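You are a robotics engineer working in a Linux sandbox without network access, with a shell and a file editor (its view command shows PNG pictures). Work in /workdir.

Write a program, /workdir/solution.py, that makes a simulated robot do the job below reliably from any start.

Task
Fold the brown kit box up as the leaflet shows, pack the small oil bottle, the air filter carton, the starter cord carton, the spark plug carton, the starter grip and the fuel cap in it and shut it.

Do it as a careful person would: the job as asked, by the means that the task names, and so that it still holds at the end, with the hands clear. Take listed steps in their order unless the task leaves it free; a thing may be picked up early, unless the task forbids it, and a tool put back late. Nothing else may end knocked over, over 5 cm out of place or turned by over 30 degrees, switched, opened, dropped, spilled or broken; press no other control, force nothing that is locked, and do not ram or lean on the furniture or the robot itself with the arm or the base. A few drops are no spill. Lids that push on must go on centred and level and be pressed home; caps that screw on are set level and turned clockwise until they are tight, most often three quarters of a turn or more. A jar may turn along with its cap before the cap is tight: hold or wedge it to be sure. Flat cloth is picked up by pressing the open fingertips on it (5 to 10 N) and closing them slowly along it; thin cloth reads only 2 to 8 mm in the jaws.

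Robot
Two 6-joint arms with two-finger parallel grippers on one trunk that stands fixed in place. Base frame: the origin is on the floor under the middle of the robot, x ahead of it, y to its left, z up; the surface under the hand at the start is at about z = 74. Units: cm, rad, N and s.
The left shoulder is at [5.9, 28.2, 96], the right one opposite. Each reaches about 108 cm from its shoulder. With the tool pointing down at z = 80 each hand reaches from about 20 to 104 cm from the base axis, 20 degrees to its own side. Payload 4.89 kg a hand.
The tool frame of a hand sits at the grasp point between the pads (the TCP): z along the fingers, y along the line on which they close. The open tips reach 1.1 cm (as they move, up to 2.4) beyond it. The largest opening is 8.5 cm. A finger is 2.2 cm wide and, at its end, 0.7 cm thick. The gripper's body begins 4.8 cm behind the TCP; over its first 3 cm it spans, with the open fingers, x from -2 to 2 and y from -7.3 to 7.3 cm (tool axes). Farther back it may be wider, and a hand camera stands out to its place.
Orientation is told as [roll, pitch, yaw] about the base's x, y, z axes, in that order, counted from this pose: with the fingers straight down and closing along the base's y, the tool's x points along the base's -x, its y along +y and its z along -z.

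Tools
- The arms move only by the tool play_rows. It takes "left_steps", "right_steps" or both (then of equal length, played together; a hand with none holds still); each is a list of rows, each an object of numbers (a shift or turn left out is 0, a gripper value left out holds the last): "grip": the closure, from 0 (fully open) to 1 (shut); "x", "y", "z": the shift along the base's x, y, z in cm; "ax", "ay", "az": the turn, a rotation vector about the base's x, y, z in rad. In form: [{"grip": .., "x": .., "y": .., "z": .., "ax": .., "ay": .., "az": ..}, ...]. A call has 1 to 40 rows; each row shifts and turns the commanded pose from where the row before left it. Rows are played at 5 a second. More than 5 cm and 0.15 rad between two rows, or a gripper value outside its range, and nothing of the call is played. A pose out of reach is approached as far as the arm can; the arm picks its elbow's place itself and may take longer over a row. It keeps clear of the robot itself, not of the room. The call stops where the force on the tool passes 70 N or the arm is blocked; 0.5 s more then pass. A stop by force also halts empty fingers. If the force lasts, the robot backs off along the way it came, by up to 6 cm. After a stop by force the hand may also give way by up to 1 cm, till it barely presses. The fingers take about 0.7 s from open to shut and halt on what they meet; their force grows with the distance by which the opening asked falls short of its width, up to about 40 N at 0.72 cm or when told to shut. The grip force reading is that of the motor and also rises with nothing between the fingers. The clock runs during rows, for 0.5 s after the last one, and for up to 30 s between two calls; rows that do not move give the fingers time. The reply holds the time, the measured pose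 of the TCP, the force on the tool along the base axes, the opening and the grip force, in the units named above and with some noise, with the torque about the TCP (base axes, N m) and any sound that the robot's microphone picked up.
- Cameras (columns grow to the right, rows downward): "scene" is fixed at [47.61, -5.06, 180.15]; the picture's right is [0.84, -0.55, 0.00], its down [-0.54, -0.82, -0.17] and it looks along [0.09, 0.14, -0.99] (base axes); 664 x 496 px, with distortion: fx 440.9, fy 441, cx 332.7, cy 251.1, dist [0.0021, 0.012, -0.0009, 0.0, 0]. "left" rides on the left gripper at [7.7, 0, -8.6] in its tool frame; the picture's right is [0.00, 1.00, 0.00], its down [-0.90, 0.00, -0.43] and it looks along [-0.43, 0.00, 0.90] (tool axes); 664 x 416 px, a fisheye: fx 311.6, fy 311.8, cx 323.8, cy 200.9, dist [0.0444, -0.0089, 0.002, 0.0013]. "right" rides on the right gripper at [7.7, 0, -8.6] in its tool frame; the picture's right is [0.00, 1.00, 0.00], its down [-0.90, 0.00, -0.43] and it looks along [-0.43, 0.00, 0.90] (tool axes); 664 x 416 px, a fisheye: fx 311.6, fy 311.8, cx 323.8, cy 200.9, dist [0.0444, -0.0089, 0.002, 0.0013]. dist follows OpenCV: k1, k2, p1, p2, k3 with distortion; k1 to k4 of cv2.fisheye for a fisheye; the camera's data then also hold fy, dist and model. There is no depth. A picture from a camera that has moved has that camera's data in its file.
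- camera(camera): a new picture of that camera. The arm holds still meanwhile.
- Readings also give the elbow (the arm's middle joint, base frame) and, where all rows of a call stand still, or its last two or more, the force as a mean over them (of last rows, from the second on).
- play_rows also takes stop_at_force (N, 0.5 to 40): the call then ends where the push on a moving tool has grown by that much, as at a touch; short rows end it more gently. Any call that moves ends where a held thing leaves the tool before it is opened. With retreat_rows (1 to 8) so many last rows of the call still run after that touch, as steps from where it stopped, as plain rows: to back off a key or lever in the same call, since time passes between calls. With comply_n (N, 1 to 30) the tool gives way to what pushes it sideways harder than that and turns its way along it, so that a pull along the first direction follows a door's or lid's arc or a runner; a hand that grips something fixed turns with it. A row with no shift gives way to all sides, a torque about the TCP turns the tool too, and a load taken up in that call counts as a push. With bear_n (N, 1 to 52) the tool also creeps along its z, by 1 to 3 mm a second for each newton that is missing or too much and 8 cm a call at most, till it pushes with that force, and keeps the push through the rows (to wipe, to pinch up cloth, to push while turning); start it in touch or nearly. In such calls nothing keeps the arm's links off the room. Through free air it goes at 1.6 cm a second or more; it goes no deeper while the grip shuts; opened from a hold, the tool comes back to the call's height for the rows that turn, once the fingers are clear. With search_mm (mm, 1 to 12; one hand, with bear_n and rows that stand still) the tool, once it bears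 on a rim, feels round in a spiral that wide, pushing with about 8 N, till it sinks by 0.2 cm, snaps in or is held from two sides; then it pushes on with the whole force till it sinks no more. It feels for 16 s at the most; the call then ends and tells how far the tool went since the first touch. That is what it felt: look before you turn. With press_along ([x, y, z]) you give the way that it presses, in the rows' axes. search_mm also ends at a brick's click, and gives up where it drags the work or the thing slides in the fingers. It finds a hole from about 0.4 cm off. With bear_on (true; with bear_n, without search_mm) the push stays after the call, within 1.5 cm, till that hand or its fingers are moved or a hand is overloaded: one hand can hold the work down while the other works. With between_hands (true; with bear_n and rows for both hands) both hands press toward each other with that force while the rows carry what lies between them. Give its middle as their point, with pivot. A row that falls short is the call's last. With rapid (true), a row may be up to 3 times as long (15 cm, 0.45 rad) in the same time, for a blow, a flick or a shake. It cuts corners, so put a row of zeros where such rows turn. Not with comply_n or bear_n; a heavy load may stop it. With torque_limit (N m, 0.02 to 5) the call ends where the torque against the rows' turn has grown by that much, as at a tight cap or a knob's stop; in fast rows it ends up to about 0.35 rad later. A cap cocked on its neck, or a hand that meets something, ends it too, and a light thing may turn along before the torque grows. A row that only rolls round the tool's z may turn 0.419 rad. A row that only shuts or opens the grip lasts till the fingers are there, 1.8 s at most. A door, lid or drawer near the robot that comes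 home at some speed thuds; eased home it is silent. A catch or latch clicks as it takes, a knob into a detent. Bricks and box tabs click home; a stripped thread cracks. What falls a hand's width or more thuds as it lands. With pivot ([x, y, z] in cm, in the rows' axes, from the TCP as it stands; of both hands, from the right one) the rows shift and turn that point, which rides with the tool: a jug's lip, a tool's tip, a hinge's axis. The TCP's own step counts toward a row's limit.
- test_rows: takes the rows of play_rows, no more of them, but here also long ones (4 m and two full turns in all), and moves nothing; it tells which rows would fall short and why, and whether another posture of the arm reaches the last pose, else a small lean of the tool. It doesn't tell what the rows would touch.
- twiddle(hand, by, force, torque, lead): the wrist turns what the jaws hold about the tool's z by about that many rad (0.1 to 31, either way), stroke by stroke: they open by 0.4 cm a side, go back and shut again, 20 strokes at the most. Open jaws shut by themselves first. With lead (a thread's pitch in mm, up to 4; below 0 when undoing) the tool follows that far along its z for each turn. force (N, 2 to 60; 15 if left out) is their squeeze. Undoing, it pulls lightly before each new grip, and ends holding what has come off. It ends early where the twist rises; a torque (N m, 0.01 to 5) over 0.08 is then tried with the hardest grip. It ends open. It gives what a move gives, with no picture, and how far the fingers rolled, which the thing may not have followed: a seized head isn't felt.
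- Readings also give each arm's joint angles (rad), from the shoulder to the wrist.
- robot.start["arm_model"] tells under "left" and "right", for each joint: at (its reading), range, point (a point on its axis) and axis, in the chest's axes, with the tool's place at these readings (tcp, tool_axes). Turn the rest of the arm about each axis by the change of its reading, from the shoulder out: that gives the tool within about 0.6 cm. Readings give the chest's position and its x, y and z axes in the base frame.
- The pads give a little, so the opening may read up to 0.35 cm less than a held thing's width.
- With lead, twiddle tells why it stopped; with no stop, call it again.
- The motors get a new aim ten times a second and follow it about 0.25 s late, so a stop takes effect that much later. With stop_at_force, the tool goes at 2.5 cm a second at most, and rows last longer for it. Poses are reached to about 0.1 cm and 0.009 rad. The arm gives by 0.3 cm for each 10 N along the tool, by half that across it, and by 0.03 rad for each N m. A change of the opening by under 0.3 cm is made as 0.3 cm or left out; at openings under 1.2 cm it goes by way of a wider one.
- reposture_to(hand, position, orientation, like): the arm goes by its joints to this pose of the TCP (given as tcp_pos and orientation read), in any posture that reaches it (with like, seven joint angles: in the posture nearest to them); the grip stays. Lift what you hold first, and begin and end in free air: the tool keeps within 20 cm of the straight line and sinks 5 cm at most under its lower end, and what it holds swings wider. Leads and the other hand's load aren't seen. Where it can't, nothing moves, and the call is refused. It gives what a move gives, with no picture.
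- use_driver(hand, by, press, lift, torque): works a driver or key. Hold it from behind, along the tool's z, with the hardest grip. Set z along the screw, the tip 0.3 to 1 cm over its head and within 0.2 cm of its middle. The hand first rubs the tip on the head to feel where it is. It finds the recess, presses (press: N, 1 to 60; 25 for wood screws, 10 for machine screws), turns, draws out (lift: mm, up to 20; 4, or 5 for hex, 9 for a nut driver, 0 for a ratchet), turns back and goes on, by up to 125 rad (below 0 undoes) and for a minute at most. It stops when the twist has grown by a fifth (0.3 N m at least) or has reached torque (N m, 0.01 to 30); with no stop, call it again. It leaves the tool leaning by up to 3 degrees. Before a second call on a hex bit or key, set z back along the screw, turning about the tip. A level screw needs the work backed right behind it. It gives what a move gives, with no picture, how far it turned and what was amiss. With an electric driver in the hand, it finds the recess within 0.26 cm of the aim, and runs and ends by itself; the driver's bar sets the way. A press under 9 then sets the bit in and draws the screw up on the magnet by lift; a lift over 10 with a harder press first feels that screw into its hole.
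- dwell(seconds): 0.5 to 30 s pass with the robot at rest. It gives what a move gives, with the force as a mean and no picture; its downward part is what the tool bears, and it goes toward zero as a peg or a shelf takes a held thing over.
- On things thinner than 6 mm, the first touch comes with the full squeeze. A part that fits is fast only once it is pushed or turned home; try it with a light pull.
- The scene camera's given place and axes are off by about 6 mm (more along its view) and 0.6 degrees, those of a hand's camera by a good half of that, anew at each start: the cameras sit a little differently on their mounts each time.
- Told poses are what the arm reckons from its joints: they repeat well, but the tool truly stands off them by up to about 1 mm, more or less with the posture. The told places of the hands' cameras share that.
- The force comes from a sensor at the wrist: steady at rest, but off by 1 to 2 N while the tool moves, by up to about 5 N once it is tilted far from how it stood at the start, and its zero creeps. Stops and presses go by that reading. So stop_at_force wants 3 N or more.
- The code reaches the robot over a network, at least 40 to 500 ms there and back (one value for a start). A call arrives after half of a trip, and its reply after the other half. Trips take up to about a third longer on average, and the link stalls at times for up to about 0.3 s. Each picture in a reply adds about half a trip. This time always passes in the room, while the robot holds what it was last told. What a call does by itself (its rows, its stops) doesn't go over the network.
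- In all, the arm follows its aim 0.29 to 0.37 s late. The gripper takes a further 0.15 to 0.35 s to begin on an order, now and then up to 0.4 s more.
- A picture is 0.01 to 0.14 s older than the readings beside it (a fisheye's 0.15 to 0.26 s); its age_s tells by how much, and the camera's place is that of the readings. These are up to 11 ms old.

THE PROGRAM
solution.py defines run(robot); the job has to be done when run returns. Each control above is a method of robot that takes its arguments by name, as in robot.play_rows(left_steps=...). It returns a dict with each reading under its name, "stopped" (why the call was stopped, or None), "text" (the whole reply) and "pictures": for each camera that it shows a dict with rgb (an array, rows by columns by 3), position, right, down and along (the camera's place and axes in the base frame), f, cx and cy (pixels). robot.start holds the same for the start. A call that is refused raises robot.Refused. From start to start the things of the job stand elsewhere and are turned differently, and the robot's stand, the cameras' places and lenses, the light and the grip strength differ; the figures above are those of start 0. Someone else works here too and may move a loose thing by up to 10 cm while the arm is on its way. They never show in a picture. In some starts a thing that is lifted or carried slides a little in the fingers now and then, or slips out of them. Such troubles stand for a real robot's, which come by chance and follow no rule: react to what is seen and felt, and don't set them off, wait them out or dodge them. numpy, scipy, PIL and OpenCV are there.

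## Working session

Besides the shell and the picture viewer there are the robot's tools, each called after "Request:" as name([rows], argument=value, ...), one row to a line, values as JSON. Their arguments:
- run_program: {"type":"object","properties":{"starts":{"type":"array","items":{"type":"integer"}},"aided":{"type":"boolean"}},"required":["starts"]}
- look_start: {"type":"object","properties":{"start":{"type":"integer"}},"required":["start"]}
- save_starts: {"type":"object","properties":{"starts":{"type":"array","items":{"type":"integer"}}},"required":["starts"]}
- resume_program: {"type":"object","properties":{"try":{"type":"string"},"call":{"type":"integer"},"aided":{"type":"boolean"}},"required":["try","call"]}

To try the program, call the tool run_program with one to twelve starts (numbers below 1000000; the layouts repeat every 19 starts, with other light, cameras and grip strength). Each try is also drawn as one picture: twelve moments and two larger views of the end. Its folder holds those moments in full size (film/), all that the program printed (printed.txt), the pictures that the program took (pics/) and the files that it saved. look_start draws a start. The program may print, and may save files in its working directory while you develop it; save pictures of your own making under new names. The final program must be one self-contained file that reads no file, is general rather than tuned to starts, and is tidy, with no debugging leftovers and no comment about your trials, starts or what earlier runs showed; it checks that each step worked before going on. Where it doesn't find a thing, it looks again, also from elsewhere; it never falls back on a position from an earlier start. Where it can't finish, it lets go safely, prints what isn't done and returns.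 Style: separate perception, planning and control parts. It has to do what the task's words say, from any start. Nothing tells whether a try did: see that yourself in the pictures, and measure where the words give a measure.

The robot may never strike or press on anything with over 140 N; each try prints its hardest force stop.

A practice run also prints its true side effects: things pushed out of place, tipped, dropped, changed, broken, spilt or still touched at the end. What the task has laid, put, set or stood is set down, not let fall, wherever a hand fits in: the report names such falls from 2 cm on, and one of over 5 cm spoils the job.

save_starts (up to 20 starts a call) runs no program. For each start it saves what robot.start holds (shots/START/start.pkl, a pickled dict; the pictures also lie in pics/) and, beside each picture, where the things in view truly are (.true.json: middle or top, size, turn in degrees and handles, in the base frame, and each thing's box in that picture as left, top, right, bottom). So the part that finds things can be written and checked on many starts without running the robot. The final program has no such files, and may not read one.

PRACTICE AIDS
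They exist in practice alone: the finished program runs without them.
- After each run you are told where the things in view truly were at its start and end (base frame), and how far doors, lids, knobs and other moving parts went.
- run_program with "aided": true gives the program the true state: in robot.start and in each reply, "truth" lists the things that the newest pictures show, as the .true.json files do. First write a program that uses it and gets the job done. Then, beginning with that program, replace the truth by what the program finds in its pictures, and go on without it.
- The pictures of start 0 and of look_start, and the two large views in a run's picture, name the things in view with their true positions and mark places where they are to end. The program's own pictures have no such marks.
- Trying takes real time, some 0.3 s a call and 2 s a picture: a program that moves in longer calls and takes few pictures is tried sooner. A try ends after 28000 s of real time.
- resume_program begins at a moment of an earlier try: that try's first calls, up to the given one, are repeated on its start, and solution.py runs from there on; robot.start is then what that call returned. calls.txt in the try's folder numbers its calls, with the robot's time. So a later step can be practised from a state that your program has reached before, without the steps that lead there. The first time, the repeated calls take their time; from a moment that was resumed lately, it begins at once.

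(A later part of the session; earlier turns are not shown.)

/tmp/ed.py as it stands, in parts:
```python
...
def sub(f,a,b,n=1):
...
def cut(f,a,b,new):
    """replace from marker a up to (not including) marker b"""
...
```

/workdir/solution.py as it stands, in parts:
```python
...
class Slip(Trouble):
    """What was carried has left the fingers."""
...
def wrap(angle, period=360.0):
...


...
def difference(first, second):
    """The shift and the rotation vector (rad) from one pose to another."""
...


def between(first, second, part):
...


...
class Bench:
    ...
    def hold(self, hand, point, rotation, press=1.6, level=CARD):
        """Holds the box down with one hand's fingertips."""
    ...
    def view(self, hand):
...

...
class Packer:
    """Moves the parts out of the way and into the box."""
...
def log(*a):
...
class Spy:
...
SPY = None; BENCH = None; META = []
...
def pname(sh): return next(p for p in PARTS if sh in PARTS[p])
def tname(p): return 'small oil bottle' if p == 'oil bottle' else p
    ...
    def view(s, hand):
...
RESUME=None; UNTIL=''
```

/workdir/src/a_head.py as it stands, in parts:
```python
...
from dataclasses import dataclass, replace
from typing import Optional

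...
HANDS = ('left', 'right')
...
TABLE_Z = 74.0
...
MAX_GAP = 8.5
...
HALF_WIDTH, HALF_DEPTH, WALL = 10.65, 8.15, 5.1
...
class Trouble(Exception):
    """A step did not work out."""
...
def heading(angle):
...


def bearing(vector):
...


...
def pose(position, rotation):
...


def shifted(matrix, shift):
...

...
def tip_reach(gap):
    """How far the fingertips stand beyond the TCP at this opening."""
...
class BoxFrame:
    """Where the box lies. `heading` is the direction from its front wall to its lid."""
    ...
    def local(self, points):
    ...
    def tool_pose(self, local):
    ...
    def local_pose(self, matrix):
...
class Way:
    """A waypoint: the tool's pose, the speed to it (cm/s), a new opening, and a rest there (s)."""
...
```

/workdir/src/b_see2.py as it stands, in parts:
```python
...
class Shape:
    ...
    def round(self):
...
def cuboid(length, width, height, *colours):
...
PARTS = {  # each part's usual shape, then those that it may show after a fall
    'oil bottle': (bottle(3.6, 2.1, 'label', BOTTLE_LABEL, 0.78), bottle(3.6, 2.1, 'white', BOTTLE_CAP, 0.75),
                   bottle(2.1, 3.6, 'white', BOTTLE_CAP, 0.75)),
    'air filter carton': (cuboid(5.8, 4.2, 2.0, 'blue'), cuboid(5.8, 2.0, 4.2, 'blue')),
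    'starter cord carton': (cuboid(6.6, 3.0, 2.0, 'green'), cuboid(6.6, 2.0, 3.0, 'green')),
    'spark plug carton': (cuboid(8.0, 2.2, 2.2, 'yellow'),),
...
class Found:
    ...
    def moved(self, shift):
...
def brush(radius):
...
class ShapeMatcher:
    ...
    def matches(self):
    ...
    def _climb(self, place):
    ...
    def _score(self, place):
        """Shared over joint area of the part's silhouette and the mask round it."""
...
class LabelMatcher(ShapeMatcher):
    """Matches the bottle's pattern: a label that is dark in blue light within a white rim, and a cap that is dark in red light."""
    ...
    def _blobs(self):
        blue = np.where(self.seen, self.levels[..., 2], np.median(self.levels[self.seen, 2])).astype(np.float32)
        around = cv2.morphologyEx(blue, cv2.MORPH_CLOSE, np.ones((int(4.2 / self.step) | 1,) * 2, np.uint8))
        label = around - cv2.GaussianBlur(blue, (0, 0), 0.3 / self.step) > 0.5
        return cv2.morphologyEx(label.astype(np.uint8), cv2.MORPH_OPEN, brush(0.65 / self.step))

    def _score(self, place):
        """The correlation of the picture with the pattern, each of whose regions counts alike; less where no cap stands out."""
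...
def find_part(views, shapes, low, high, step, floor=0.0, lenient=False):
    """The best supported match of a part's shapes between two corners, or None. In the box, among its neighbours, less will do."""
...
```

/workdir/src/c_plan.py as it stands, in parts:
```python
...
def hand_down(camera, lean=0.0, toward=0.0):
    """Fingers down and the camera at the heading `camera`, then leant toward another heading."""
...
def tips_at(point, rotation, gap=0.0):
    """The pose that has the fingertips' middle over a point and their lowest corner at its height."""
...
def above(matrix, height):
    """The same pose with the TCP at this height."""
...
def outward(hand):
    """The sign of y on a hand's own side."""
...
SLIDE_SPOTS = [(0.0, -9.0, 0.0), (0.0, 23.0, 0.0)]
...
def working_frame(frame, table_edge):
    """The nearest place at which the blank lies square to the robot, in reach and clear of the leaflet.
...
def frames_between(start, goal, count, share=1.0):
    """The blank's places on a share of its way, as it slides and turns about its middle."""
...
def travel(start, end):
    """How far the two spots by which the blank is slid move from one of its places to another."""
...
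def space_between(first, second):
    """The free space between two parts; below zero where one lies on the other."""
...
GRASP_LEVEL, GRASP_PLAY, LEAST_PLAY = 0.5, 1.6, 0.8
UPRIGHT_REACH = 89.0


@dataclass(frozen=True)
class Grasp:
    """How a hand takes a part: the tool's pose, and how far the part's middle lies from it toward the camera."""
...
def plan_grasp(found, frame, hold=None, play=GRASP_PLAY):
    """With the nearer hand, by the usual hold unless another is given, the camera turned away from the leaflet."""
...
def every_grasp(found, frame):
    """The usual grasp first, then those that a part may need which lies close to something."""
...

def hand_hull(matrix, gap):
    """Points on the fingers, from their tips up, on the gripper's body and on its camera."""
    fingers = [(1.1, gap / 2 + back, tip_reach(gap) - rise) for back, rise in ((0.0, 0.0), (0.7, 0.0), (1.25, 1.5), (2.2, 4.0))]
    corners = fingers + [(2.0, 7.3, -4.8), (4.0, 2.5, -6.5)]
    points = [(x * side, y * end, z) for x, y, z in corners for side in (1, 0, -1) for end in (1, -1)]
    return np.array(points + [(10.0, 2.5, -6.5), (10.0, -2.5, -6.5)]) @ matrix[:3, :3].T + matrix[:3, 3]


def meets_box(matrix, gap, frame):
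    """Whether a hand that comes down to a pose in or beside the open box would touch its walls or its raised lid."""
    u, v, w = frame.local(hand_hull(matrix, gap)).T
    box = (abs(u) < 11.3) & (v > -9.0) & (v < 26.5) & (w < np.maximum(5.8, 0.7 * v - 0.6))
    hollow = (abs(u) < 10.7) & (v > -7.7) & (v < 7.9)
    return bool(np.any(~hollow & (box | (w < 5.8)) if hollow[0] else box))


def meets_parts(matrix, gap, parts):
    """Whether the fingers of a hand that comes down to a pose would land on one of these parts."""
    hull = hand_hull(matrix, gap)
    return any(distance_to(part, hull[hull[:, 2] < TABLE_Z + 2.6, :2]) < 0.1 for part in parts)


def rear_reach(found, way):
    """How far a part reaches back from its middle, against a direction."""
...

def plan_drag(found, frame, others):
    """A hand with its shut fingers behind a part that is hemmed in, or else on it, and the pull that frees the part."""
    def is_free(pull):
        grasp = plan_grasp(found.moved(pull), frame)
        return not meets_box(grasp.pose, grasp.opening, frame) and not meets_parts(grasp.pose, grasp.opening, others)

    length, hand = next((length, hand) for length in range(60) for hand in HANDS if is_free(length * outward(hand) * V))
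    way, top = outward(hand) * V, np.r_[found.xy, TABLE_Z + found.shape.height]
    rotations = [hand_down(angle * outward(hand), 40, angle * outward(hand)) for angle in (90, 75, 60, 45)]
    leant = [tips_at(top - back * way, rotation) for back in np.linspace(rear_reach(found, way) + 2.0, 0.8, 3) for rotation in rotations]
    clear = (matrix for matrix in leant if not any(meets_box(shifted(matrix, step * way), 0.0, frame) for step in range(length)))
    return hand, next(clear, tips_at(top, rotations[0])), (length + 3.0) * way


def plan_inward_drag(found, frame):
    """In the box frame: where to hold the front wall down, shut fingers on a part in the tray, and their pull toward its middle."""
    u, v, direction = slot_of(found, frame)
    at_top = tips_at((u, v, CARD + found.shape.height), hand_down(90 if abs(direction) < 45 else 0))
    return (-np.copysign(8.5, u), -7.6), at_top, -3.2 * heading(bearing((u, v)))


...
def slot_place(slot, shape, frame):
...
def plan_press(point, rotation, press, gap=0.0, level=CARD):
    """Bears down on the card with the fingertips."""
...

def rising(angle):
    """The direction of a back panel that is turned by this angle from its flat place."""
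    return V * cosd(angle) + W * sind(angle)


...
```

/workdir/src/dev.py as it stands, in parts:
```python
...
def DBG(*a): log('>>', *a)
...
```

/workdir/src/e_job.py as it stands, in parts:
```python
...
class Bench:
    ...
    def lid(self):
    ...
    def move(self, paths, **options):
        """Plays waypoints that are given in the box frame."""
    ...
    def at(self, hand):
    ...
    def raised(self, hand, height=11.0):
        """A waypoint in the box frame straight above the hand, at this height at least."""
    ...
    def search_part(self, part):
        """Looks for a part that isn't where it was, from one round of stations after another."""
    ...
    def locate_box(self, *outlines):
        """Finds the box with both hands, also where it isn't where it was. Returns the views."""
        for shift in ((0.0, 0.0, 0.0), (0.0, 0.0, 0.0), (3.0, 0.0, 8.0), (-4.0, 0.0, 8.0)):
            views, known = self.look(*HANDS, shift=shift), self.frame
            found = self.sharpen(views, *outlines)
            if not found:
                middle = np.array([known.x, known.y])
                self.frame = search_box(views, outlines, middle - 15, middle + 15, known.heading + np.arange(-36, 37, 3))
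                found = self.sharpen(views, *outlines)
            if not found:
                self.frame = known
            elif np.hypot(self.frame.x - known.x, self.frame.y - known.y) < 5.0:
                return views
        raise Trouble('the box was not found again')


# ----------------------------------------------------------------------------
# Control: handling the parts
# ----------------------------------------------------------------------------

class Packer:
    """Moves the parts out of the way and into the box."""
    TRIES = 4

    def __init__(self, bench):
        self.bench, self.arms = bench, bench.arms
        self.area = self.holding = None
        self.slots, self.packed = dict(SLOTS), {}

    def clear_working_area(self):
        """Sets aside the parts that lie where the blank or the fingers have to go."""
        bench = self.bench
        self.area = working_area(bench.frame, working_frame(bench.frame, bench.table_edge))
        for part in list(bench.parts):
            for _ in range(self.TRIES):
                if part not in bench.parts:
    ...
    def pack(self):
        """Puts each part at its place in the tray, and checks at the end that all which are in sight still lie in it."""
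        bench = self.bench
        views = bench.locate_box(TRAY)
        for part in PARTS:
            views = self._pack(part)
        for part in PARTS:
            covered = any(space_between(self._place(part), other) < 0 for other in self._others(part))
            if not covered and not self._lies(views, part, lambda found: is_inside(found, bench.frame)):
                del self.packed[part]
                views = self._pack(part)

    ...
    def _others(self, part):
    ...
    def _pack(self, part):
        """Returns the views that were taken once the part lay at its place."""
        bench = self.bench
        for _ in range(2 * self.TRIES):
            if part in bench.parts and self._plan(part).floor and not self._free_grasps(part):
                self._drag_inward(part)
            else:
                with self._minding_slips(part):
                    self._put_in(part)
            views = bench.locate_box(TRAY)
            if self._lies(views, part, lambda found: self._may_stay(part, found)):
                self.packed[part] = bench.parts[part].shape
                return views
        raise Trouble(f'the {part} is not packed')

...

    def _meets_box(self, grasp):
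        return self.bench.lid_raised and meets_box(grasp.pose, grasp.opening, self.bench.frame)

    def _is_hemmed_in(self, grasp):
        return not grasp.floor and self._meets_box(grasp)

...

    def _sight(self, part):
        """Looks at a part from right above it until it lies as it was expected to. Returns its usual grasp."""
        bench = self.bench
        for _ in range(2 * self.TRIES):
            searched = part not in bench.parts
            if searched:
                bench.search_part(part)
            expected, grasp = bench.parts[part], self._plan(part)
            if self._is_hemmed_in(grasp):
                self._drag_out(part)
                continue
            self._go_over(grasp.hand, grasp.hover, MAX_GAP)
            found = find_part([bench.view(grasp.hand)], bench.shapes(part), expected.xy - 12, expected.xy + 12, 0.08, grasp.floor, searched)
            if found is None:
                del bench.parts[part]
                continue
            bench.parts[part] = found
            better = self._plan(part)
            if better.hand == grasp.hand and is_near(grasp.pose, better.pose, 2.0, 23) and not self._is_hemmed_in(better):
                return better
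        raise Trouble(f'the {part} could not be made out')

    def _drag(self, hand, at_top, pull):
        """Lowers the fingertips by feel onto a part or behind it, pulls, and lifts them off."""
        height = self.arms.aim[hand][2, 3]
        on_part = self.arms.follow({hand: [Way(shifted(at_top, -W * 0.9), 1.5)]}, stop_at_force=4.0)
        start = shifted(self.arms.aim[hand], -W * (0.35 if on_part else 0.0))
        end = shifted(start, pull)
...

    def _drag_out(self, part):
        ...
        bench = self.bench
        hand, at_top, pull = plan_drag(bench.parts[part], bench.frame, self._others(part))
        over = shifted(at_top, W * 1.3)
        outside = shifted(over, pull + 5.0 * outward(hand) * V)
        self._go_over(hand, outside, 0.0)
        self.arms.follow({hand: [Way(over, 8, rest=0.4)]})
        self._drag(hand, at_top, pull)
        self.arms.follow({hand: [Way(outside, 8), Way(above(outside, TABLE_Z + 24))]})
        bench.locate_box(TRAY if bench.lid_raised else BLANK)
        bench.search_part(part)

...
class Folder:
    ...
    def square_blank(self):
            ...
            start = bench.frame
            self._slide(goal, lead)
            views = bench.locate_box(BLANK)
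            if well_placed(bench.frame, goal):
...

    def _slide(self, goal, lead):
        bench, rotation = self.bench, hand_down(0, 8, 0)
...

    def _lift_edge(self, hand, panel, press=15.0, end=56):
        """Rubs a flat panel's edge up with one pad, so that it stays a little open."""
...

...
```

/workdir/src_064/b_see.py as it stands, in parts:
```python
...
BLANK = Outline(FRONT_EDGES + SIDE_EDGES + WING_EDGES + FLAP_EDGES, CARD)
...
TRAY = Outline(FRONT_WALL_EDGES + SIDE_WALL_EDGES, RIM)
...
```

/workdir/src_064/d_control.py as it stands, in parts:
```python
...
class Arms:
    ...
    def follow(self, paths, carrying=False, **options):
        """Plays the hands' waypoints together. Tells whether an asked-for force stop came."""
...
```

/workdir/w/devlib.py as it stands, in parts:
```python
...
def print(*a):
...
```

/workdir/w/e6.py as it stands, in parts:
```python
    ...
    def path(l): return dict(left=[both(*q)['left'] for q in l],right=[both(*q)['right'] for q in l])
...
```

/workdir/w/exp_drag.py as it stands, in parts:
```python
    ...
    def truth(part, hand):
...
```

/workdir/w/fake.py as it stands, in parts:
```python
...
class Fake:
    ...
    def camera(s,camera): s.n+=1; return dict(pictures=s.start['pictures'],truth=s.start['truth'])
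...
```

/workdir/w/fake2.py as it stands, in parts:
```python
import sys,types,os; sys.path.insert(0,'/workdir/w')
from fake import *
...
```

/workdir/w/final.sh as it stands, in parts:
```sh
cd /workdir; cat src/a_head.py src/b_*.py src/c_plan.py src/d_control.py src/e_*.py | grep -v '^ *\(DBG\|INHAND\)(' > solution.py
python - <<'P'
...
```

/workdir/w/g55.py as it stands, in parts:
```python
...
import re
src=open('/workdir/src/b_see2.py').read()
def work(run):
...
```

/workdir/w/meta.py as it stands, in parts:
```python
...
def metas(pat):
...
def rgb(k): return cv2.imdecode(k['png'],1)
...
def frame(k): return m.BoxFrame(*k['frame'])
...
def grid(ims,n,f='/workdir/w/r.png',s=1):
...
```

```bash
cd /workdir; python - <<'P'
import sys; sys.path.insert(0,'/workdir/w')
from ed import *
cut('c_plan.py','def hand_hull','def meets_parts','''def hand_hull(matrix, gap):
    """Points on the fingers, from their tips up, on the gripper's body and on its camera."""
    fingers = [(1.1, gap / 2 + back, tip_reach(gap) - rise) for back, rise in FINGER_PROFILE]
    corners = np.array(fingers + [(2.0, 6.4, -6.4), (2.0, 0.0, -4.8), (4.0, 2.5, -6.5), (10.0, 2.5, -6.5)])
    outline = np.vstack(np.linspace(corners[:-1], corners[1:], 5).swapaxes(0, 1))
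    points = np.vstack([outline * [side, end, 1] for side in (1, 0, -1) for end in (1, -1)])
    return points[points[:, 0] > -4.1] @ matrix[:3, :3].T + matrix[:3, 3]


def meets_box(matrix, gap, frame):
    """Whether a hand that comes down to a pose in or beside the open box would touch its walls or its raised lid."""
    u, v, w = frame.local(hand_hull(matrix, gap)).T
    hollow = (abs(u) < 10.6) & (v > -7.6) & (v < 7.9)
    if hollow[0]:
        return bool(np.any(~hollow & (w < np.maximum(5.5, 0.7 * v - 0.6))))
    return bool(np.any((abs(u) < 11.3) & (v > -9.0) & (v < 26.5) & (w < np.maximum(5.8, 0.7 * v - 0.6))))


''')
sub('c_plan.py','UPRIGHT_REACH = 89.0\n','''UPRIGHT_REACH = 89.0
FINGER_PROFILE = ((0.0, 0.0), (0.7, 0.0), (1.25, 1.5), (2.2, 4.0), (3.05, 5.1))    # from the pad's face, and up from the tip
BOX_FOOT = cuboid(21.6, 22.0, WALL)
DRAG_DEPTH = 0.9
''')
cut('c_plan.py','def plan_drag','def plan_inward_drag','''def freeing_pulls(found, frame, others, table_edge):
    """The pulls, shortest first, that take a part past nothing else to where its usual grasp is free."""
    obstacles = others + [slot_place((0.0, 2.7, 0), BOX_FOOT, frame)]
    least = [min(space_between(found, other) - 0.05, 0.5) for other in obstacles]
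    for length, angle in product((3, 5, 7, 10, 14, 18, 24), range(0, 360, 30)):
        pull = length * heading(angle)
        grasp = plan_grasp(found.moved(pull), frame)
        if found.x + pull[0] < table_edge + 4 or not grasp.upright:
            continue
        if meets_box(grasp.pose, grasp.opening + 2.0, frame) or meets_parts(grasp.pose, grasp.opening + 2.0, others):
            continue
        if all(space_between(found.moved(share * pull), other) > space
               for share in np.linspace(0.1, 1, 10) for other, space in zip(obstacles, least)):
            yield pull


def plan_drag(found, frame, others, table_edge):
    """A hand, its shut fingers on a part that is hemmed in, and the pull that frees the part.

    The hand stands upright if it can; under the raised lid it leans toward its own side and hooks behind the part.
    """
    hand, top = plan_grasp(found, frame).hand, np.r_[found.xy, TABLE_Z + found.shape.height]
    side = outward(hand)
    pulls = list(freeing_pulls(found, frame, others, table_edge))
    upright = [(tips_at(top, hand_down(camera * side)), pull) for pull in pulls for camera in (180, 135, 90, 45, 225)]
    leant = [(tips_at(top - back * side * V, hand_down(angle * side, 40, angle * side)), pull)
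             for pull in pulls if abs(pull[0]) < 0.1 and pull[1] * side > 0
             for back in (rear_reach(found, side * V) + 2.0, 0.8) for angle in (90, 75, 60, 45)]
    for matrix, pull in upright + leant:
        if not any(meets_box(shifted(matrix, share * pull - DRAG_DEPTH * W), 0.0, frame) for share in np.linspace(0, 1, 8)):
            return hand, matrix, pull
    raise Trouble('a part lies where no fingers get at it')


''')
sub('a_head.py','from typing import Optional','from itertools import product\nfrom typing import Optional')
sub('e_job.py','''        hand, at_top, pull = plan_drag(bench.parts[part], bench.frame, self._others(part))
        over = shifted(at_top, W * 1.3)
        outside = shifted(over, pull + 5.0 * outward(hand) * V)
''','''        hand, at_top, pull = plan_drag(bench.parts[part], bench.frame, self._others(part), bench.table_edge)
        DBG('drag', part, bench.frame.local_pose(at_top)[:3].T, pull @ bench.frame.axes)
        over = shifted(at_top, W * 1.3)
        outside = shifted(over, pull + 3.0 * heading(bearing(pull)))
''')
sub('e_job.py',"Way(shifted(at_top, -W * 0.9), 1.5)","Way(shifted(at_top, -W * DRAG_DEPTH), 1.5)")
sub('e_job.py','''        bench.locate_box(TRAY if bench.lid_raised else BLANK)
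        bench.search_part(part)''','''        if bench.lid_raised:
            bench.find_tray()
        bench.search_part(part)''')
cut('e_job.py','    def _meets_box','    def _sight','''    def _is_under_lid(self, grasp):
        return self.bench.lid_raised and not grasp.floor and meets_box(grasp.hover, MAX_GAP, self.bench.frame)

    def _free_grasps(self, part):
        bench, others = self.bench, self._others(part)
        grasps = [grasp for grasp in every_grasp(bench.parts[part], bench.frame) if not meets_parts(grasp.pose, grasp.opening, others)]
        return [grasp for grasp in grasps if not (bench.lid_raised and meets_box(grasp.pose, grasp.opening, bench.frame))]

''')
sub('e_job.py','_is_hemmed_in','_is_under_lid',2)
sub('e_job.py','''        raise Trouble('the box was not found again')
''','''        raise Trouble('the box was not found again')

    def find_tray(self):
        """Finds the open tray and, if it was pushed far off its working place, draws it back by its front wall. Returns the views."""
        views = self.locate_box(TRAY)
        for _ in range(3):
            goal, hand = working_frame(self.frame, self.table_edge), self.front
            if abs(travel(self.frame, goal)).max() < 3.5:
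                break
            DBG('resquare', travel(self.frame, goal))
            self.move({hand: plan_wall_grip()})
            self.slide([hand], goal)
            self.move({hand: [Way(self.at(hand), gap=3.0, rest=1.0), self.raised(hand)]})
            views = self.locate_box(TRAY)
        return views

    def slide(self, hands, goal, lead=1.0):
        """Moves hands that bear on the box as if they were fixed to it, toward a new place of the box."""
        frames = frames_between(self.frame, goal, int(lead * abs(travel(self.frame, goal)).max() / 0.9) + 2, lead)
        self.arms.follow({hand: [Way(frame.tool_pose(self.at(hand))) for frame in frames] for hand in hands})
        self.frame = goal
''')
cut('e_job.py','    def _slide(self','    def _lift_edge','')
sub('e_job.py','''            self._slide(goal, lead)
''','''            bench.move({hand: [bench.raised(hand, 16.0)] + plan_press(spot[:2], hand_down(0, 8, 0), 0.65, MAX_GAP)
                        for hand, spot in zip((bench.front, bench.lid), SLIDE_SPOTS)})
            bench.slide(HANDS, goal, lead)
''')
sub('e_job.py','''        views = bench.locate_box(TRAY)
        for part in PARTS:
            views = self._pack(part)''','''        views = bench.find_tray()
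        for part in PARTS:
            views = self._pack(part)''')
sub('e_job.py','''            views = bench.locate_box(TRAY)
            if self._lies''','''            views = bench.find_tray()
            if self._lies''')
sub('c_plan.py','''def rising(angle):''','''def plan_wall_grip():
    """Takes the finished front wall between the fingers, above the parts in the tray."""
    grip = tips_at((0.0, -7.8, 3.4), hand_down(0), 1.0)
    return [Way(above(grip, 12), gap=3.5, rest=0.4), Way(grip, 6), Way(grip, gap=0.0, rest=1.0)]


def rising(angle):''')
P
cat > w/drag2d.py <<'P'
import sys,types,os,time,numpy as np
os.chdir('/workdir')
src=''.join(open('src/'+f).read() for f in sorted(os.listdir('src')) if f[1]=='_')
m=types.ModuleType('sol'); sys.modules['sol']=m; exec(src,m.__dict__)
rng=np.random.default_rng(0); P=list(m.PARTS)
for edge in (40,55):
  fr=m.BoxFrame(edge+13,5,-90); foot=m.slot_place((0,2.7,0),m.BOX_FOOT,fr)
  res={}; T=[]
  for n in range(400):
    p=P[n%6]; u,v=rng.uniform(-18,9),rng.uniform(-15,33)
    f=m.slot_place((u,v,rng.uniform(-90,90)),m.PARTS[p][0],fr)
    if m.space_between(f,foot)<0.05: continue
    g=m.plan_grasp(f,fr)
    under=m.meets_box(g.hover,8.5,fr); free=[k for k in m.every_grasp(f,fr) if not m.meets_box(k.pose,k.opening,fr)]
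    if not under and free: r='usual' if free[0].usual else 'odd'
    else:
        t=time.time()
        try:
            h,M,pull=m.plan_drag(f,fr,[],edge); r=('upright' if M[2,2]<-.99 else 'leant')
        except m.Trouble: r='none'
        T.append(time.time()-t)
    res.setdefault(r,[]).append((p[-6:],round(u),round(v)))
  print({k:len(v) for k,v in res.items()},np.mean(T),np.max(T)); print(res.get('none')); print('leant',res.get('leant')[:30])
P
python w/drag2d.py; python w/slots2d.py | cut -c1-60
```

```text
{'upright': 21, 'none': 83, 'odd': 14, 'leant': 36, 'usual': 48} 0.05228918961116246 0.09188246726989746
[('carton', -2, 20), ('carton', 7, 24), ('carton', 8, 18), ('bottle', -5, 28), ('el cap', -12, 27), ('r grip', -7, 20), ('carton', -7, 24), ('el cap', -2, 26), ('r grip', 6, 24), ('carton', 0, 19), ('carton', -5, 24), ('bottle', 9, 22), ('carton', -7, 27), ('carton', 1, 23), ('carton', -9, 23), ('bottle', 2, 26), ('carton', 1, 24), ('carton', 7, 18), ('bottle', -4, 24), ('r grip', -12, 21), ('carton', 5, 24), ('carton', -5, 25), ('r grip', 5, 21), ('el cap', 7, 24), ('bottle', 9, 25), ('r grip', 0, 22), ('carton', -12, 18), ('r grip', -4, 25), ('bottle', 1, 26), ('carton', 6, 28), ('r grip', -13, 16), ('bottle', -4, 24), ('r grip', -6, 25), ('carton', 8, 28), ('r grip', -6, 22), ('carton', 3, 25), ('carton', -2, 20), ('carton', -10, 20), ('el cap', -11, 26), ('el cap', -5, 28), ('carton', -9, 28), ('carton', 0, 18), ('carton', -8, 19), ('el cap', -2, 23), ('carton', -5, 24), ('carton', 5, 28), ('r grip', -2, 23), ('el cap', -11, 20), ('carton', 5, 28), ('el cap', -6, 25), ('carton', -5, 25), ('r grip', 8, 19), ('el cap', 7, 24), ('carton', -7, 23), ('r grip', -11, 22), ('carton', -7, 27), ('r grip', -11, 25), ('bottle', 7, 21), ('bottle', 6, 27), ('carton',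 5, 22), ('r grip', 6, 26), ('el cap', -8, 19), ('bottle', 0, 25), ('carton', -8, 25), ('r grip', -4, 26), ('carton', -9, 22), ('r grip', -11, 19), ('el cap', -6, 17), ('carton', 1, 18), ('bottle', -5, 17), ('bottle', -3, 22), ('carton', 4, 26), ('r grip', -10, 23), ('carton', 7, 23), ('carton', 5, 24), ('carton', -9, 25), ('r grip', -10, 22), ('carton', -8, 21), ('carton', 1, 22), ('r grip', 6, 19), ('bottle', -6, 23), ('carton', 6, 24), ('carton', -1, 21)]
leant [('el cap', -13, 26), ('carton', -15, 17), ('r grip', -16, 25), ('el cap', -15, 15), ('r grip', 4, 29), ('bottle', -17, 20), ('carton', -17, 20), ('bottle', -7, 29), ('el cap', 8, 29), ('carton', -7, 29), ('carton', -13, 17), ('carton', 3, 29), ('r grip', 0, 29), ('carton', -15, 20), ('r grip', -13, 26), ('el cap', -5, 28), ('carton', -14, 13), ('r grip', -13, 13), ('carton', -16, 22), ('el cap', 6, 30), ('carton', -14, 24), ('carton', -16, 13), ('r grip', -15, 17), ('carton', -14, 21), ('el cap', -8, 29), ('bottle', -13, 23), ('carton', -15, 26), ('carton', 9, 29), ('bottle', -16, 17), ('carton', -13, 22)]
{'none': 66, 'odd': 25, 'upright': 22, 'usual': 63, 'leant': 40} 0.043346188962459564 0.08094334602355957
[('carton', 1, 18), ('carton', -9, 25), ('carton', 3, 19), ('r grip', -3, 17), ('el cap', -13, 18), ('el cap', 9, 16), ('carton', -3, 22), ('carton', 5, 21), ('r grip', -2, 24), ('r grip', -6, 22), ('carton', 6, 27), ('carton', 7, 26), ('bottle', 6, 28), ('carton', 9, 20), ('carton', 7, 19), ('el cap', -4, 18), ('carton', -7, 18), ('bottle', -10, 24), ('carton', -10, 20), ('carton', 7, 22), ('carton', 0, 19), ('carton', -6, 22), ('r grip', 5, 22), ('el cap', 7, 26), ('carton', -9, 25), ('bottle', 5, 19), ('carton', 3, 28), ('carton', -3, 22), ('carton', -2, 28), ('el cap', 3, 20), ('r grip', -9, 26), ('bottle',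 -10, 24), ('carton', -9, 28), ('el cap', -5, 26), ('carton', 4, 21), ('carton', -5, 24), ('carton', -12, 25), ('carton', 8, 21), ('carton', 7, 25), ('r grip', 1, 21), ('carton', 0, 18), ('r grip', -12, 17), ('bottle', -12, 20), ('carton', 6, 24), ('el cap', 2, 19), ('bottle', -11, 21), ('carton', 6, 27), ('el cap', -12, 22), ('carton', 1, 26), ('r grip', 7, 19), ('carton', -10, 26), ('carton', -6, 19), ('bottle', 0, 24), ('el cap', -6, 16), ('el cap', -3, 19), ('carton', 9, 23), ('carton', -9, 21), ('el cap', -2, 25), ('bottle', -12, 22), ('carton', 4, 19), ('el cap', -13, 17), ('bottle', -3, 22), ('r grip', 8, 19), ('carton', 5, 27), ('bottle', -10, 22), ('carton', -8, 22)]
leant [('el cap', -14, 23), ('carton', 2, 30), ('carton', -17, 21), ('carton', 1, 28), ('bottle', 5, 30), ('el cap', -17, 19), ('bottle', -17, 16), ('carton', -16, 21), ('r grip', -14, 23), ('r grip', -17, 17), ('carton', -8, 28), ('carton', -7, 29), ('carton', -16, 18), ('r grip', -10, 29), ('carton', -7, 29), ('carton', -13, 28), ('el cap', -17, 22), ('bottle', -16, 14), ('carton', -9, 29), ('carton', -13, 25), ('carton', -8, 30), ('carton', -2, 30), ('el cap', -14, 24), ('carton', 8, 30), ('r grip', -16, 21), ('carton', -16, 23), ('r grip', -15, 18), ('bottle', -9, 30), ('el cap', -16, 18), ('carton', -15, 19)]
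-90 oil bottle True True [] [(Hold(width=3.6, along=-0.7, ac
-90 air filter carton True True [np.float64(3.75)] [(Hold(wi
-90 starter cord carton True True [np.float64(0.75), np.floa
-90 spark plug carton True True [np.float64(1.15), np.float6
-90 starter grip True True [np.float64(5.15), np.float64(0.4
-90 fuel cap True False [np.float64(1.48), np.float64(3.05),
90 oil bottle True True [] [(Hold(width=3.6, along=-0.7, acr
90 air filter carton True True [np.float64(3.75)] [(Hold(wid
90 starter cord carton True True [np.float64(0.75), np.float
90 spark plug carton True True [np.float64(1.15), np.float64
90 starter grip True True [np.float64(5.15), np.float64(0.45
90 fuel cap True False [np.float64(1.48), np.float64(3.05), 
oil bottle 0 25 1.03 1.35
air filter carton 4 25 0.72 1.88
starter cord carton 6 25 0.73 1.56
spark plug carton 12 25 0.46 1.16
starter grip 13 25 0.34 0.76
fuel cap 25 25 0.0 0.0
```

```bash
cd /workdir; python - <<'P'
import sys; sys.path.insert(0,'/workdir/w')
from ed import *
sub('c_plan.py','''    raise Trouble('a part lies where no fingers get at it')
''','''    if not leant:
        raise Trouble('a part lies where no fingers get at it')
    return hand, *leant[4]
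''')
sub('c_plan.py','''    return hand, *leant[4]
''','''    return hand, tips_at(top, hand_down(90 * side, 40, 90 * side)), leant[0][1]
''')
P
cat > w/slip.py <<'P'

# dev: let parts slip on their way to the tray
import time as _time
SEED = SEED if SEED is not None else int(_time.time() * 1000) % 100000
log('== seed', SEED); _rng = np.random.default_rng(SEED); _slipped = set(); _carry0 = Packer._carry
def _carry_slipping(s, grasp, poses):
    part = pname(grasp.shape); f = s.bench.frame
    if SPY.step != 'pack' or part in _slipped or traceback.extract_stack()[-2].name != '_put_in' or part not in WHO: return _carry0(s, grasp, poses)
    _slipped.add(part); fine = [poses[0]]
    for a, b in zip(poses, poses[1:]):
        n = int(np.linalg.norm(difference(a, b)[:3]) / 2.8) + 1; fine += [between(a, b, (k + 1) / n) for k in range(n)]
    loc = np.array([f.local(m[:3, 3]) for m in fine]); ok = np.flatnonzero((abs(loc[:, 0]) < 19) & (loc[:, 1] > -19) & (loc[:, 1] < 28))
    k = int(_rng.choice(ok)); ways = [Way(m, 14.1) for m in fine[:k + 3]]; ways[k] = replace(ways[k], gap=grasp.hold.width + 1.2); ways[-1] = replace(ways[-1], rest=1.0)
    s.arms.follow({grasp.hand: ways}); s.bench.view(grasp.hand); t = SPY.truth[tname(part)]
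    log('== SLIP', part, 'call', SPY.n, f.local(t['centre']), round(wrap(t['yaw'] - f.heading - 90, 180)), t['tilt']); raise Slip('dev')
Packer._carry = _carry_slipping
P
cat > w/mks.sh <<'P'
# sh w/mks.sh RESUME UNTIL SEED WHO
cd /workdir; sh w/mk.sh "$1" "$2"; echo "SEED=${3:-None}; WHO=${4:-list(PARTS)}" >> solution.py; cat w/slip.py >> solution.py
P
sh w/mks.sh "('053_start70','pack')" ""; grep '^== pack' runs/0{53,63,67}_*/log.txt | cut -c1-70; ls runs/063_start76
```

```text
runs/053_start54/log.txt:== pack call 154 t 407 err(0.3,0.1,-0.0) lfe=
runs/053_start56/log.txt:== pack call 111 t 320 err(0.3,0.0,-0.6) iw=8
runs/053_start60/log.txt:== pack call 111 t 341 err(0.2,0.1,-0.4) lf=1
runs/053_start61/log.txt:== pack call 147 t 394 err(0.3,0.1,0.2) iw=90
runs/053_start62/log.txt:== pack call 116 t 360 err(0.0,-0.1,0.2) iw=8
runs/053_start63/log.txt:== pack call 124 t 346 err(0.1,0.1,0.1) fw=89
runs/053_start65/log.txt:== pack call 145 t 398 err(0.3,0.2,0.2) iw=89
runs/053_start66/log.txt:== pack call 137 t 365 err(0.5,0.0,0.4) rlw=9
runs/053_start67/log.txt:== pack call 153 t 406 err(0.2,0.1,-0.5) llw=
runs/053_start68/log.txt:== pack call 153 t 444 err(0.1,0.1,-0.4) rbe=
runs/053_start69/log.txt:== pack call 141 t 395 err(0.2,0.1,0.8) rlw=1
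runs/053_start70/log.txt:== pack call 124 t 370 err(0.3,0.1,0.3) iw=89
runs/063_start75/log.txt:== pack call 113 t 326 err(0.2,0.0,-0.3) iw=9
runs/063_start76/log.txt:== pack call 150 t 436 err(0.2,0.1,-0.1) lfe=
runs/063_start77/log.txt:== pack call 150 t 410 err(0.4,0.1,0.2) rlw=9
runs/063_start78/log.txt:== pack call 125 t 360 err(0.4,-0.2,0.3) llw=
runs/063_start79/log.txt:== pack call 114 t 328 err(0.3,0.2,-0.3) lf=1
runs/063_start80/log.txt:== pack call 150 t 427 err(0.2,0.1,-0.5) iw=8
runs/063_start81/log.txt:== pack call 114 t 330 err(0.1,-0.0,0.3) llw=
runs/063_start82/log.txt:== pack call 130 t 377 err(0.3,0.2,-0.2) llw=
runs/063_start83/log.txt:== pack call 160 t 398 err(0.3,-0.0,-0.5) iw=
runs/063_start84/log.txt:== pack call 138 t 382 err(0.3,0.2,-0.3) rfe=
runs/063_start85/log.txt:== pack call 143 t 380 err(0.4,0.2,-0.6) rlw=
runs/063_start86/log.txt:== pack call 148 t 427 err(0.1,0.1,-0.3) lf=1
runs/067_start108/log.txt:== pack call 125 t 344 err(0.3,0.1,0.3) iw=8
runs/067_start121/log.txt:== pack call 155 t 399 err(0.2,0.1,-0.3) lf=
runs/067_start123/log.txt:== pack call 142 t 424 err(0.3,0.0,0.2) iw=9
calls.txt
film
film.png
log.txt
meta.pkl
pics
printed.txt
solution.py
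state_clear_working_area.pkl
state_crease_lid.pkl
state_fold_ears.pkl
state_fold_front.pkl
state_fold_sides.pkl
state_gather.pkl
state_pack.pkl
state_raise_lid.pkl
state_shut_lid.pkl
state_square_blank.pkl
```

Request:
resume_program(try="053_start70", call=124, aided=true)

```text
start 70: the program ran to its end; ended at 633 s after 111 calls; force stops 0; side effects: kit oil was dropped, not set down; small oil bottle was let fall 9 cm into its place; picture: runs/068_start70/film.png
truly, at the start (base frame, cm): brown kit box middle [55.4, 10.7, 74.1], turned 169.0 degrees; small oil bottle middle [66.2, -25.4, 75.0], turned -119.0 degrees; brown kit box inside top [55.3, 10.6, 74.3], turned 169.0 degrees; air filter carton middle [61.3, 36.6, 75.0], turned 173.0 degrees; starter cord carton middle [78.8, 43.3, 75.0], turned 60.0 degrees; spark plug carton middle [51.5, 37.2, 75.1], turned 164.0 degrees; starter grip middle [82.2, -32.2, 74.9], turned -67.0 degrees; fuel cap middle [57.7, -36.4, 75.0], turned 24.0 degrees; brown kit box inner wall middle [58.7, 26.9, 74.1], turned to -0.0 degrees (shut 90.0, open 0.0); brown kit box wall top middle [58.1, 24.1, 74.1], turned to -0.0 degrees (shut 90.0, open 0.0); brown kit box front wall middle [57.5, 21.3, 74.1], turned to -0.0 degrees (shut 90.0, open 0.0); brown kit box left front ear middle [70.5, 18.7, 74.1], turned to -0.0 degrees (shut 90.0, open 0.0); brown kit box left lid wing middle [63.1, -12.5, 74.1], turned to 0.0 degrees (shut 90.0, open 0.0); brown kit box right front ear middle [44.6, 23.9, 74.1], turned to -0.0 degrees (shut 90.0, open 0.0); brown kit box lid flap middle [49.3, -19.3, 74.1], turned to 0.0 degrees (shut 90.0, open 0.0); brown kit box left side middle [68.3, 8.1,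 74.1], turned to 0.0 degrees (shut 90.0, open 0.0)
truly, at the end (base frame, cm): brown kit box middle [52.9, 7.7, 74.1], turned -179.0 degrees; small oil bottle middle [59.3, 3.1, 75.3], turned -178.0 degrees; brown kit box inside top [52.9, 7.6, 74.3], turned -179.0 degrees; air filter carton middle [61.3, 36.6, 75.0], turned 173.0 degrees; starter cord carton middle [78.8, 43.3, 75.0], turned 60.0 degrees; spark plug carton middle [51.5, 37.2, 75.1], turned 164.0 degrees; starter grip middle [82.2, -32.2, 74.9], turned -67.0 degrees; fuel cap middle [57.7, -36.4, 75.0], turned 24.0 degrees; brown kit box left lid wing middle [63.2, -9.9, 83.1], turned to 96.8 degrees (shut 90.0, open 0.0); brown kit box left back ear middle [60.8, 0.1, 76.7], turned to 89.8 degrees (shut 90.0, open 0.0); brown kit box left side middle [63.5, 8.0, 76.7], turned to 90.0 degrees (shut 90.0, open 0.0); brown kit box lid middle [53.3, -11.0, 81.3], turned to -0.3 degrees (shut 90.0, open 0.0); brown kit box wall top middle [52.7, 15.6, 79.3], turned to 90.1 degrees (shut 90.0, open 0.0); brown kit box back wall middle [53.1, -2.5, 75.6], turned to 34.5 degrees (shut 90.0, open 0.0); brown kit box lid flap middle [53.4, -17.5, 87.7], turned to 48.9 degrees (shut 90.0, open 0.0); brown kit box inner wall middle [52.7, 15.2, 76.7], turned to 89.1 degrees (shut 90.0, open 0.0)
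truly, parts that move: brown kit box inner wall turns from 90 (shut) to 0 (open) degrees: -0 at the start, -0 to 89.1 on the way, 89.1 at the end; brown kit box wall top turns from 90 (shut) to 0 (open) degrees: -0 at the start, -0 to 90.1 on the way, 90.1 at the end; brown kit box front wall turns from 90 (shut) to 0 (open) degrees: -0 at the start, -0 to 89.4 on the way, 89.4 at the end; brown kit box left front ear turns from 90 (shut) to 0 (open) degrees: -0 at the start, -0 to 89.6 on the way, 89.6 at the end; brown kit box left lid wing turns from 90 (shut) to 0 (open) degrees: 0 at the start, 0 to 96.8 on the way, 96.8 at the end; brown kit box right front ear turns from 90 (shut) to 0 (open) degrees: -0 at the start, -0 to 89.6 on the way, 89.6 at the end; brown kit box lid flap turns from 90 (shut) to 0 (open) degrees: 0 at the start, 0 to 48.9 on the way, 48.9 at the end; brown kit box left side turns from 90 (shut) to 0 (open) degrees: 0 at the start, 0 to 90 on the way, 90 at the end
Stopped because the oil bottle could not be made out. Not done: packing, shutting the lid.
```

```bash
cd /workdir; cat > w/lp.sh <<'P'
# sh w/lp.sh DIR : terse packing log
sed -n "/== seed/p;/== pack/,/== END/p" /workdir/runs/$1/log.txt | grep -E '^(>>|==)|!!|box=' | grep -v 'inhand\|sharpen True' | sed 's/; the commanded pose.*measured//; s/stopped in //; s/np.float64//g; s/array//; s/the force on the tool changed by as much as was asked/touch/; s/ carton//; s/width=//; s/along=//; s/across=//; s/twist=//; s/0000000*[0-9]//; s/  */ /g' | cut -c1-${2:-130}
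P
sh w/lp.sh 068_start70 | head -50; cat w/meta.py | head -30; cat w/mont.py
```

```text
== seed 11656
== pack call 124 t 370 err(0.3,0.1,0.3) 
#125 374s L(-0.1,-9.1,28.1) F(-0,0,-1) g8.5/0 R(-0.0,19.5,27.8) F(-0,-0,-0) g8.5/0 lf=49 rlw=99 llw=97 wt=90 fw=89 iw=89 rfe=90 bo
>> find oil bottle -0.1,-0.3,0/0.97 (([-15.07, 35.85, 1. ]), 60, 0)
>> grasps 8 (Hold(3.6, -0.7, 0.0, 0.0), 5.2)
== SLIP oil bottle call 135 [-6.34 4.72 1.3 ] 1 0
>> find oil bottle#0 -0.0,0.2,0/0.79 (([-6.36, 4.74, 1.3 ]), 1, 0)
>> find oil bottle NONE (([-6.36, 4.74, 1.3 ]), 1, 0)
>> find oil bottle NONE (([-6.36, 4.74, 1.3 ]), 1, 0)
>> find oil bottle NONE (([-6.36, 4.74, 1.3 ]), 1, 0)
>> find oil bottle NONE (([-6.36, 4.74, 1.3 ]), 1, 0)
>> find oil bottle NONE (([-6.36, 4.74, 1.3 ]), 1, 0)
>> find oil bottle NONE (([-6.36, 4.74, 1.3 ]), 1, 0)
>> find oil bottle NONE (([-6.36, 4.74, 1.3 ]), 1, 0)
>> find oil bottle NONE (([-6.36, 4.74, 1.3 ]), 1, 0)
== FAIL pack Trouble('the oil bottle could not be made out') lf=49 rlw=99 llw=97 wt=90 fw=89 iw=89 rfe=90 box=(52.9, 7.7, 74.1, -1
== END t 632 lf=49 rlw=99 llw=97 wt=90 fw=89 iw=89 rfe=90 box=(52.9, 7.7, 74.1, -179.0, 0) bw=34 rbe=89 lbe=90 ls=90 lfe=90 rs=89
import pickle,glob,os,sys,types,numpy as np,cv2
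def sol():
    src=''.join(open('/workdir/src/'+f).read() for f in sorted(os.listdir('/workdir/src')) if f[1]=='_')
    m=types.ModuleType('sol'); sys.modules['sol']=m; exec(src,m.__dict__); return m
m=sol(); np.set_printoptions(precision=2,suppress=True,linewidth=200)
def metas(pat):
    for d in sorted(glob.glob('/workdir/runs/'+pat)):
        if not os.path.exists(d+'/meta.pkl'): continue
        f=open(d+'/meta.pkl','rb')
        while True:
            try: k=pickle.load(f)
            except EOFError: break
            k['run']=os.path.basename(d); yield k
def rgb(k): return cv2.imdecode(k['png'],1)
def view(k):
    c=m.Camera(); c.mount,c.tint=k['mount'],k['tint']; return m.View({**k['pic'],'rgb':rgb(k)},c)
def frame(k): return m.BoxFrame(*k['frame'])
def tframe(k): b=k['truth']['brown kit box']; return m.BoxFrame(b['centre'][0],b['centre'][1],b['yaw']+90)
def ang(k): return {(''.join(w[0] for w in n.split()) if ' ' in n else n):round(t['now']) for n,t in k['truth'].items() if 'now' in t}
def grid(ims,n,f='/workdir/w/r.png',s=1):
    ims=[cv2.resize(i,None,fx=s,fy=s,interpolation=cv2.INTER_AREA) for i in ims]
    while len(ims)%n: ims.append(ims[0]*0)
    cv2.imwrite(f,np.vstack([np.hstack(ims[k:k+n]) for k in range(0,len(ims),n)])[:,:,::-1])
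_card={}
def view(k):
    c=m.Camera(); c.mount,c.tint=k['mount'],k['tint']; c.card_warmth=k.get('card') or _card.get((k['run'],k['hand']),0); return m.View({**k['pic'],'rgb':rgb(k)},c)
import sys,cv2,numpy as np
def mont(files,out,cols=3,scale=1.0,labels=None):
    ims=[cv2.imread(f) if isinstance(f,str) else f for f in files]
    ims=[cv2.resize(i,None,fx=scale,fy=scale,interpolation=cv2.INTER_AREA if scale<1 else cv2.INTER_CUBIC) for i in ims]
    h=max(i.shape[0] for i in ims);w=max(i.shape[1] for i in ims)
    rows=(len(ims)+cols-1)//cols
    M=np.zeros((h*rows,w*cols,3),np.uint8)
    for k,i in enumerate(ims):
        r,c=divmod(k,cols);M[r*h:r*h+i.shape[0],c*w:c*w+i.shape[1]]=i
        if labels: cv2.putText(M,str(labels[k]),(c*w+4,r*h+16),0,0.5,(0,0,255),2)
    cv2.imwrite(out,M)
if __name__=='__main__':
    mont(sys.argv[4:],sys.argv[1],int(sys.argv[2]),float(sys.argv[3]),[f.split('/')[-1][:14] for f in sys.argv[4:]])
```

```bash
cd /workdir; cat > w/t.py <<'P'
from meta import *
K=[k for k in metas('068_start70')]
print([(i,k['n'],k['by'][-2:]) for i,k in enumerate(K) if '_sight' in k['by'][-1:]][:4])
ks=[k for k in K if k['by'][-1]=='_sight'][1:2]+[K[4]]
grid([rgb(k) for k in ks],2)
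k=ks[0]; v=view(k); t=k['truth']['small oil bottle']; xy=np.array(t['centre'][:2])
for sh in m.PARTS['oil bottle']:
    for c in sh.colours:
        M={'label':m.LabelMatcher,'white':m.BareBottleMatcher}[c](v,sh,c,xy-18.5,xy+18.5,.08,.3)
        print(c,[(f.xy-xy,round(f.heading),round(f.match,2)) for f in M.matches()], M._score(np.r_[xy,t['yaw']]))
        if c=='label': cv2.imwrite('/workdir/w/m1.png',np.hstack([M.mask*255,(np.exp(M.levels[...,2])*200).clip(0,255).astype(np.uint8)]))
P
python w/t.py
```

```text
[(2, 130, ['_reach', '_sight']), (6, 142, ['_lies', '_sight']), (13, 155, ['_lies', '_sight']), (20, 168, ['_lies', '_sight'])]
label [(array([ 1.59, -0.44]), 352, 0.48), (array([ 4.65, 12.22]), 0, 0.0)] 0.5771011206239669
white [(array([-0.32, -0.01]), 179, 0.59), (array([-3.33, -0.96]), 24, 0.13), (array([-1.49, -0.4 ]), 7, 0.32)] 0.39626094698905945
white [(array([-0.31,  0.38]), 184, 0.37), (array([ 3.78, -3.88]), 473, 0.33)] 0.002188754267990589
```

View /workdir/w/r.png

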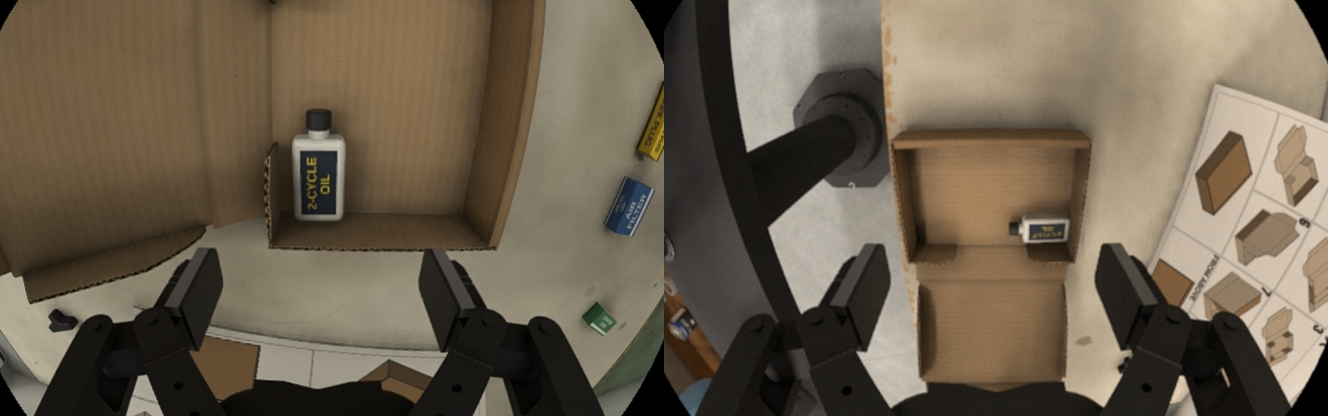

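View /workdir/w/m1.png

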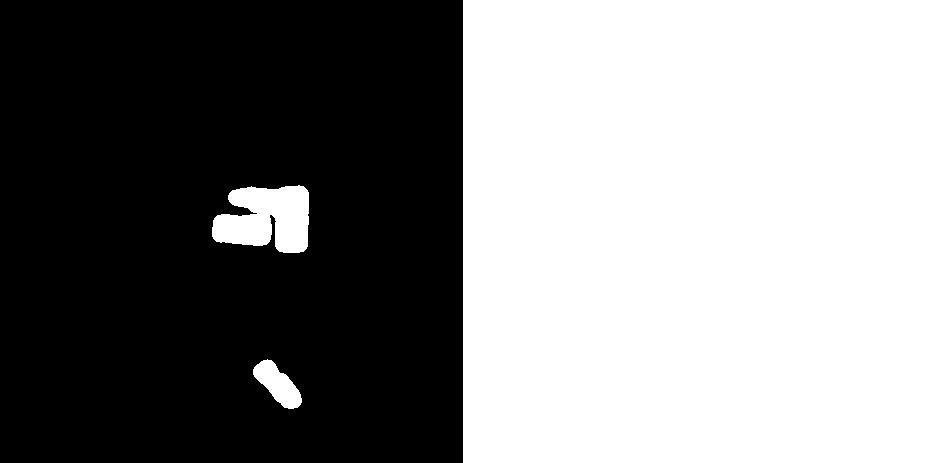

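```bash
cd /workdir; cat > w/t2.py <<'P'
from meta import *
from multiprocessing import Pool
def job(k):
    t=k['truth'].get('small oil bottle'); xy=np.array(t['centre'][:2]); fl=.3 if t['centre'][2]>75.2 else 0
    f=m.find_part([view(k)],m.PARTS['oil bottle'][:1],xy-12,xy+12,.08,fl)
    return k['run'],k['n'],None if f is None else (round(float(np.linalg.norm(f.xy-xy)),1),round(f.match,2))
K=[k for pat in ('063_*','067_*','068_*','053_*') for k in metas(pat) if k['by'][-1]=='_sight' and np.linalg.norm(k['tool'][:2,3]-k['truth']['small oil bottle']['centre'][:2])<4]
R=Pool(8).map(job,K); print(len(R),[r for r in R if r[2] is None or r[2][0]>.5 or r[2][1]<.85])
P
python w/t2.py; python - <<'P'
import sys; sys.path.insert(0,'/workdir/w')
from ed import *
sub('b_see2.py',"return cv2.morphologyEx(label.astype(np.uint8), cv2.MORPH_OPEN, brush(0.65 / self.step))","return cv2.dilate(cv2.erode(label.astype(np.uint8), brush(0.7 / self.step)), brush(0.52 / self.step))")
sub('e_job.py','''        for _ in range(2 * self.TRIES):
            searched = part not in bench.parts
''','''        for attempt in range(2 * self.TRIES):
            searched = part not in bench.parts
''')
sub('e_job.py','''            if found is None:
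                del bench.parts[part]
                continue
            bench.parts[part] = found
''','''            if found is None and not (searched and attempt > 1):
                del bench.parts[part]
                continue
            bench.parts[part] = found or expected
''')
sub('e_job.py','''"""Looks at a part from right above it until it lies as it was expected to. Returns its usual grasp."""''','''"""Looks at a part from right above it until it lies as it was expected to. Returns its usual grasp.

        Where that view keeps failing, what a fresh look round the table shows has to do.
        """''')
P
python w/t2.py; ls w/g6*.py; head -20 w/g62.py
```

```text
59 [('068_start70', 142, None), ('068_start70', 155, None), ('068_start70', 168, None), ('068_start70', 181, None), ('068_start70', 194, None), ('068_start70', 207, None), ('068_start70', 220, None), ('068_start70', 233, None)]
59 [('068_start70', 142, (0.3, 0.8)), ('068_start70', 155, None), ('068_start70', 168, None), ('068_start70', 181, None), ('068_start70', 194, None), ('068_start70', 207, None), ('068_start70', 220, None), ('068_start70', 233, None)]
w/g60.py
w/g61.py
w/g62.py
from meta import *
R={}
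for k in metas('05[123]_*'):
    if not k['frame']: continue
    f=frame(k)
    if k['hand']!=f.lid_hand or 'look' not in k['by'] or k['step'] not in('pack','crease_lid'): continue
    if k['step']=='crease_lid' and 'locate_box' not in k['by']: continue
    v=view(k); R.setdefault(k['step'],[]).append(m.card_share(v,f,m.level_grid((-7,26.5),(7,28),.2,m.CARD-m.TABLE_Z)))
for s,r in R.items(): print(s,len(r),np.percentile(r,[0,5,50,95,100]))
```

```bash
cd /workdir; cat > w/t.py <<'P'
from meta import *
ks=[k for k in metas('068_start70') if k['n'] in (142,155,168)]; ims=[]
for k in ks:
    v=view(k); t=k['truth']['small oil bottle']; xy=np.array(t['centre'][:2]); sh=m.PARTS['oil bottle'][0]
    M=m.LabelMatcher(v,sh,'label',xy-10,xy+10,.08,.3)
    print(k['hand'],[(f.xy-xy,round(f.heading),round(f.match,2)) for f in M.matches()], M._climb(np.r_[xy,t['yaw']]).match)
    im=np.exp(M.levels); im=(im/np.percentile(im,99)*255).clip(0,255).astype(np.uint8)
    ims+=[im,np.dstack([M.mask*255]*3)]
grid(ims,6)
P
python w/t.py
```

```text
right [(array([ 1.1, -3.1]), 370, 0.58)] 0.8039808554687573
right [(array([ 1.54, -0.11]), 362, 0.59)] 0.8083280901432106
right [(array([ 2.82, -0.44]), 83, 0.16)] 0.7962804676923131
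```

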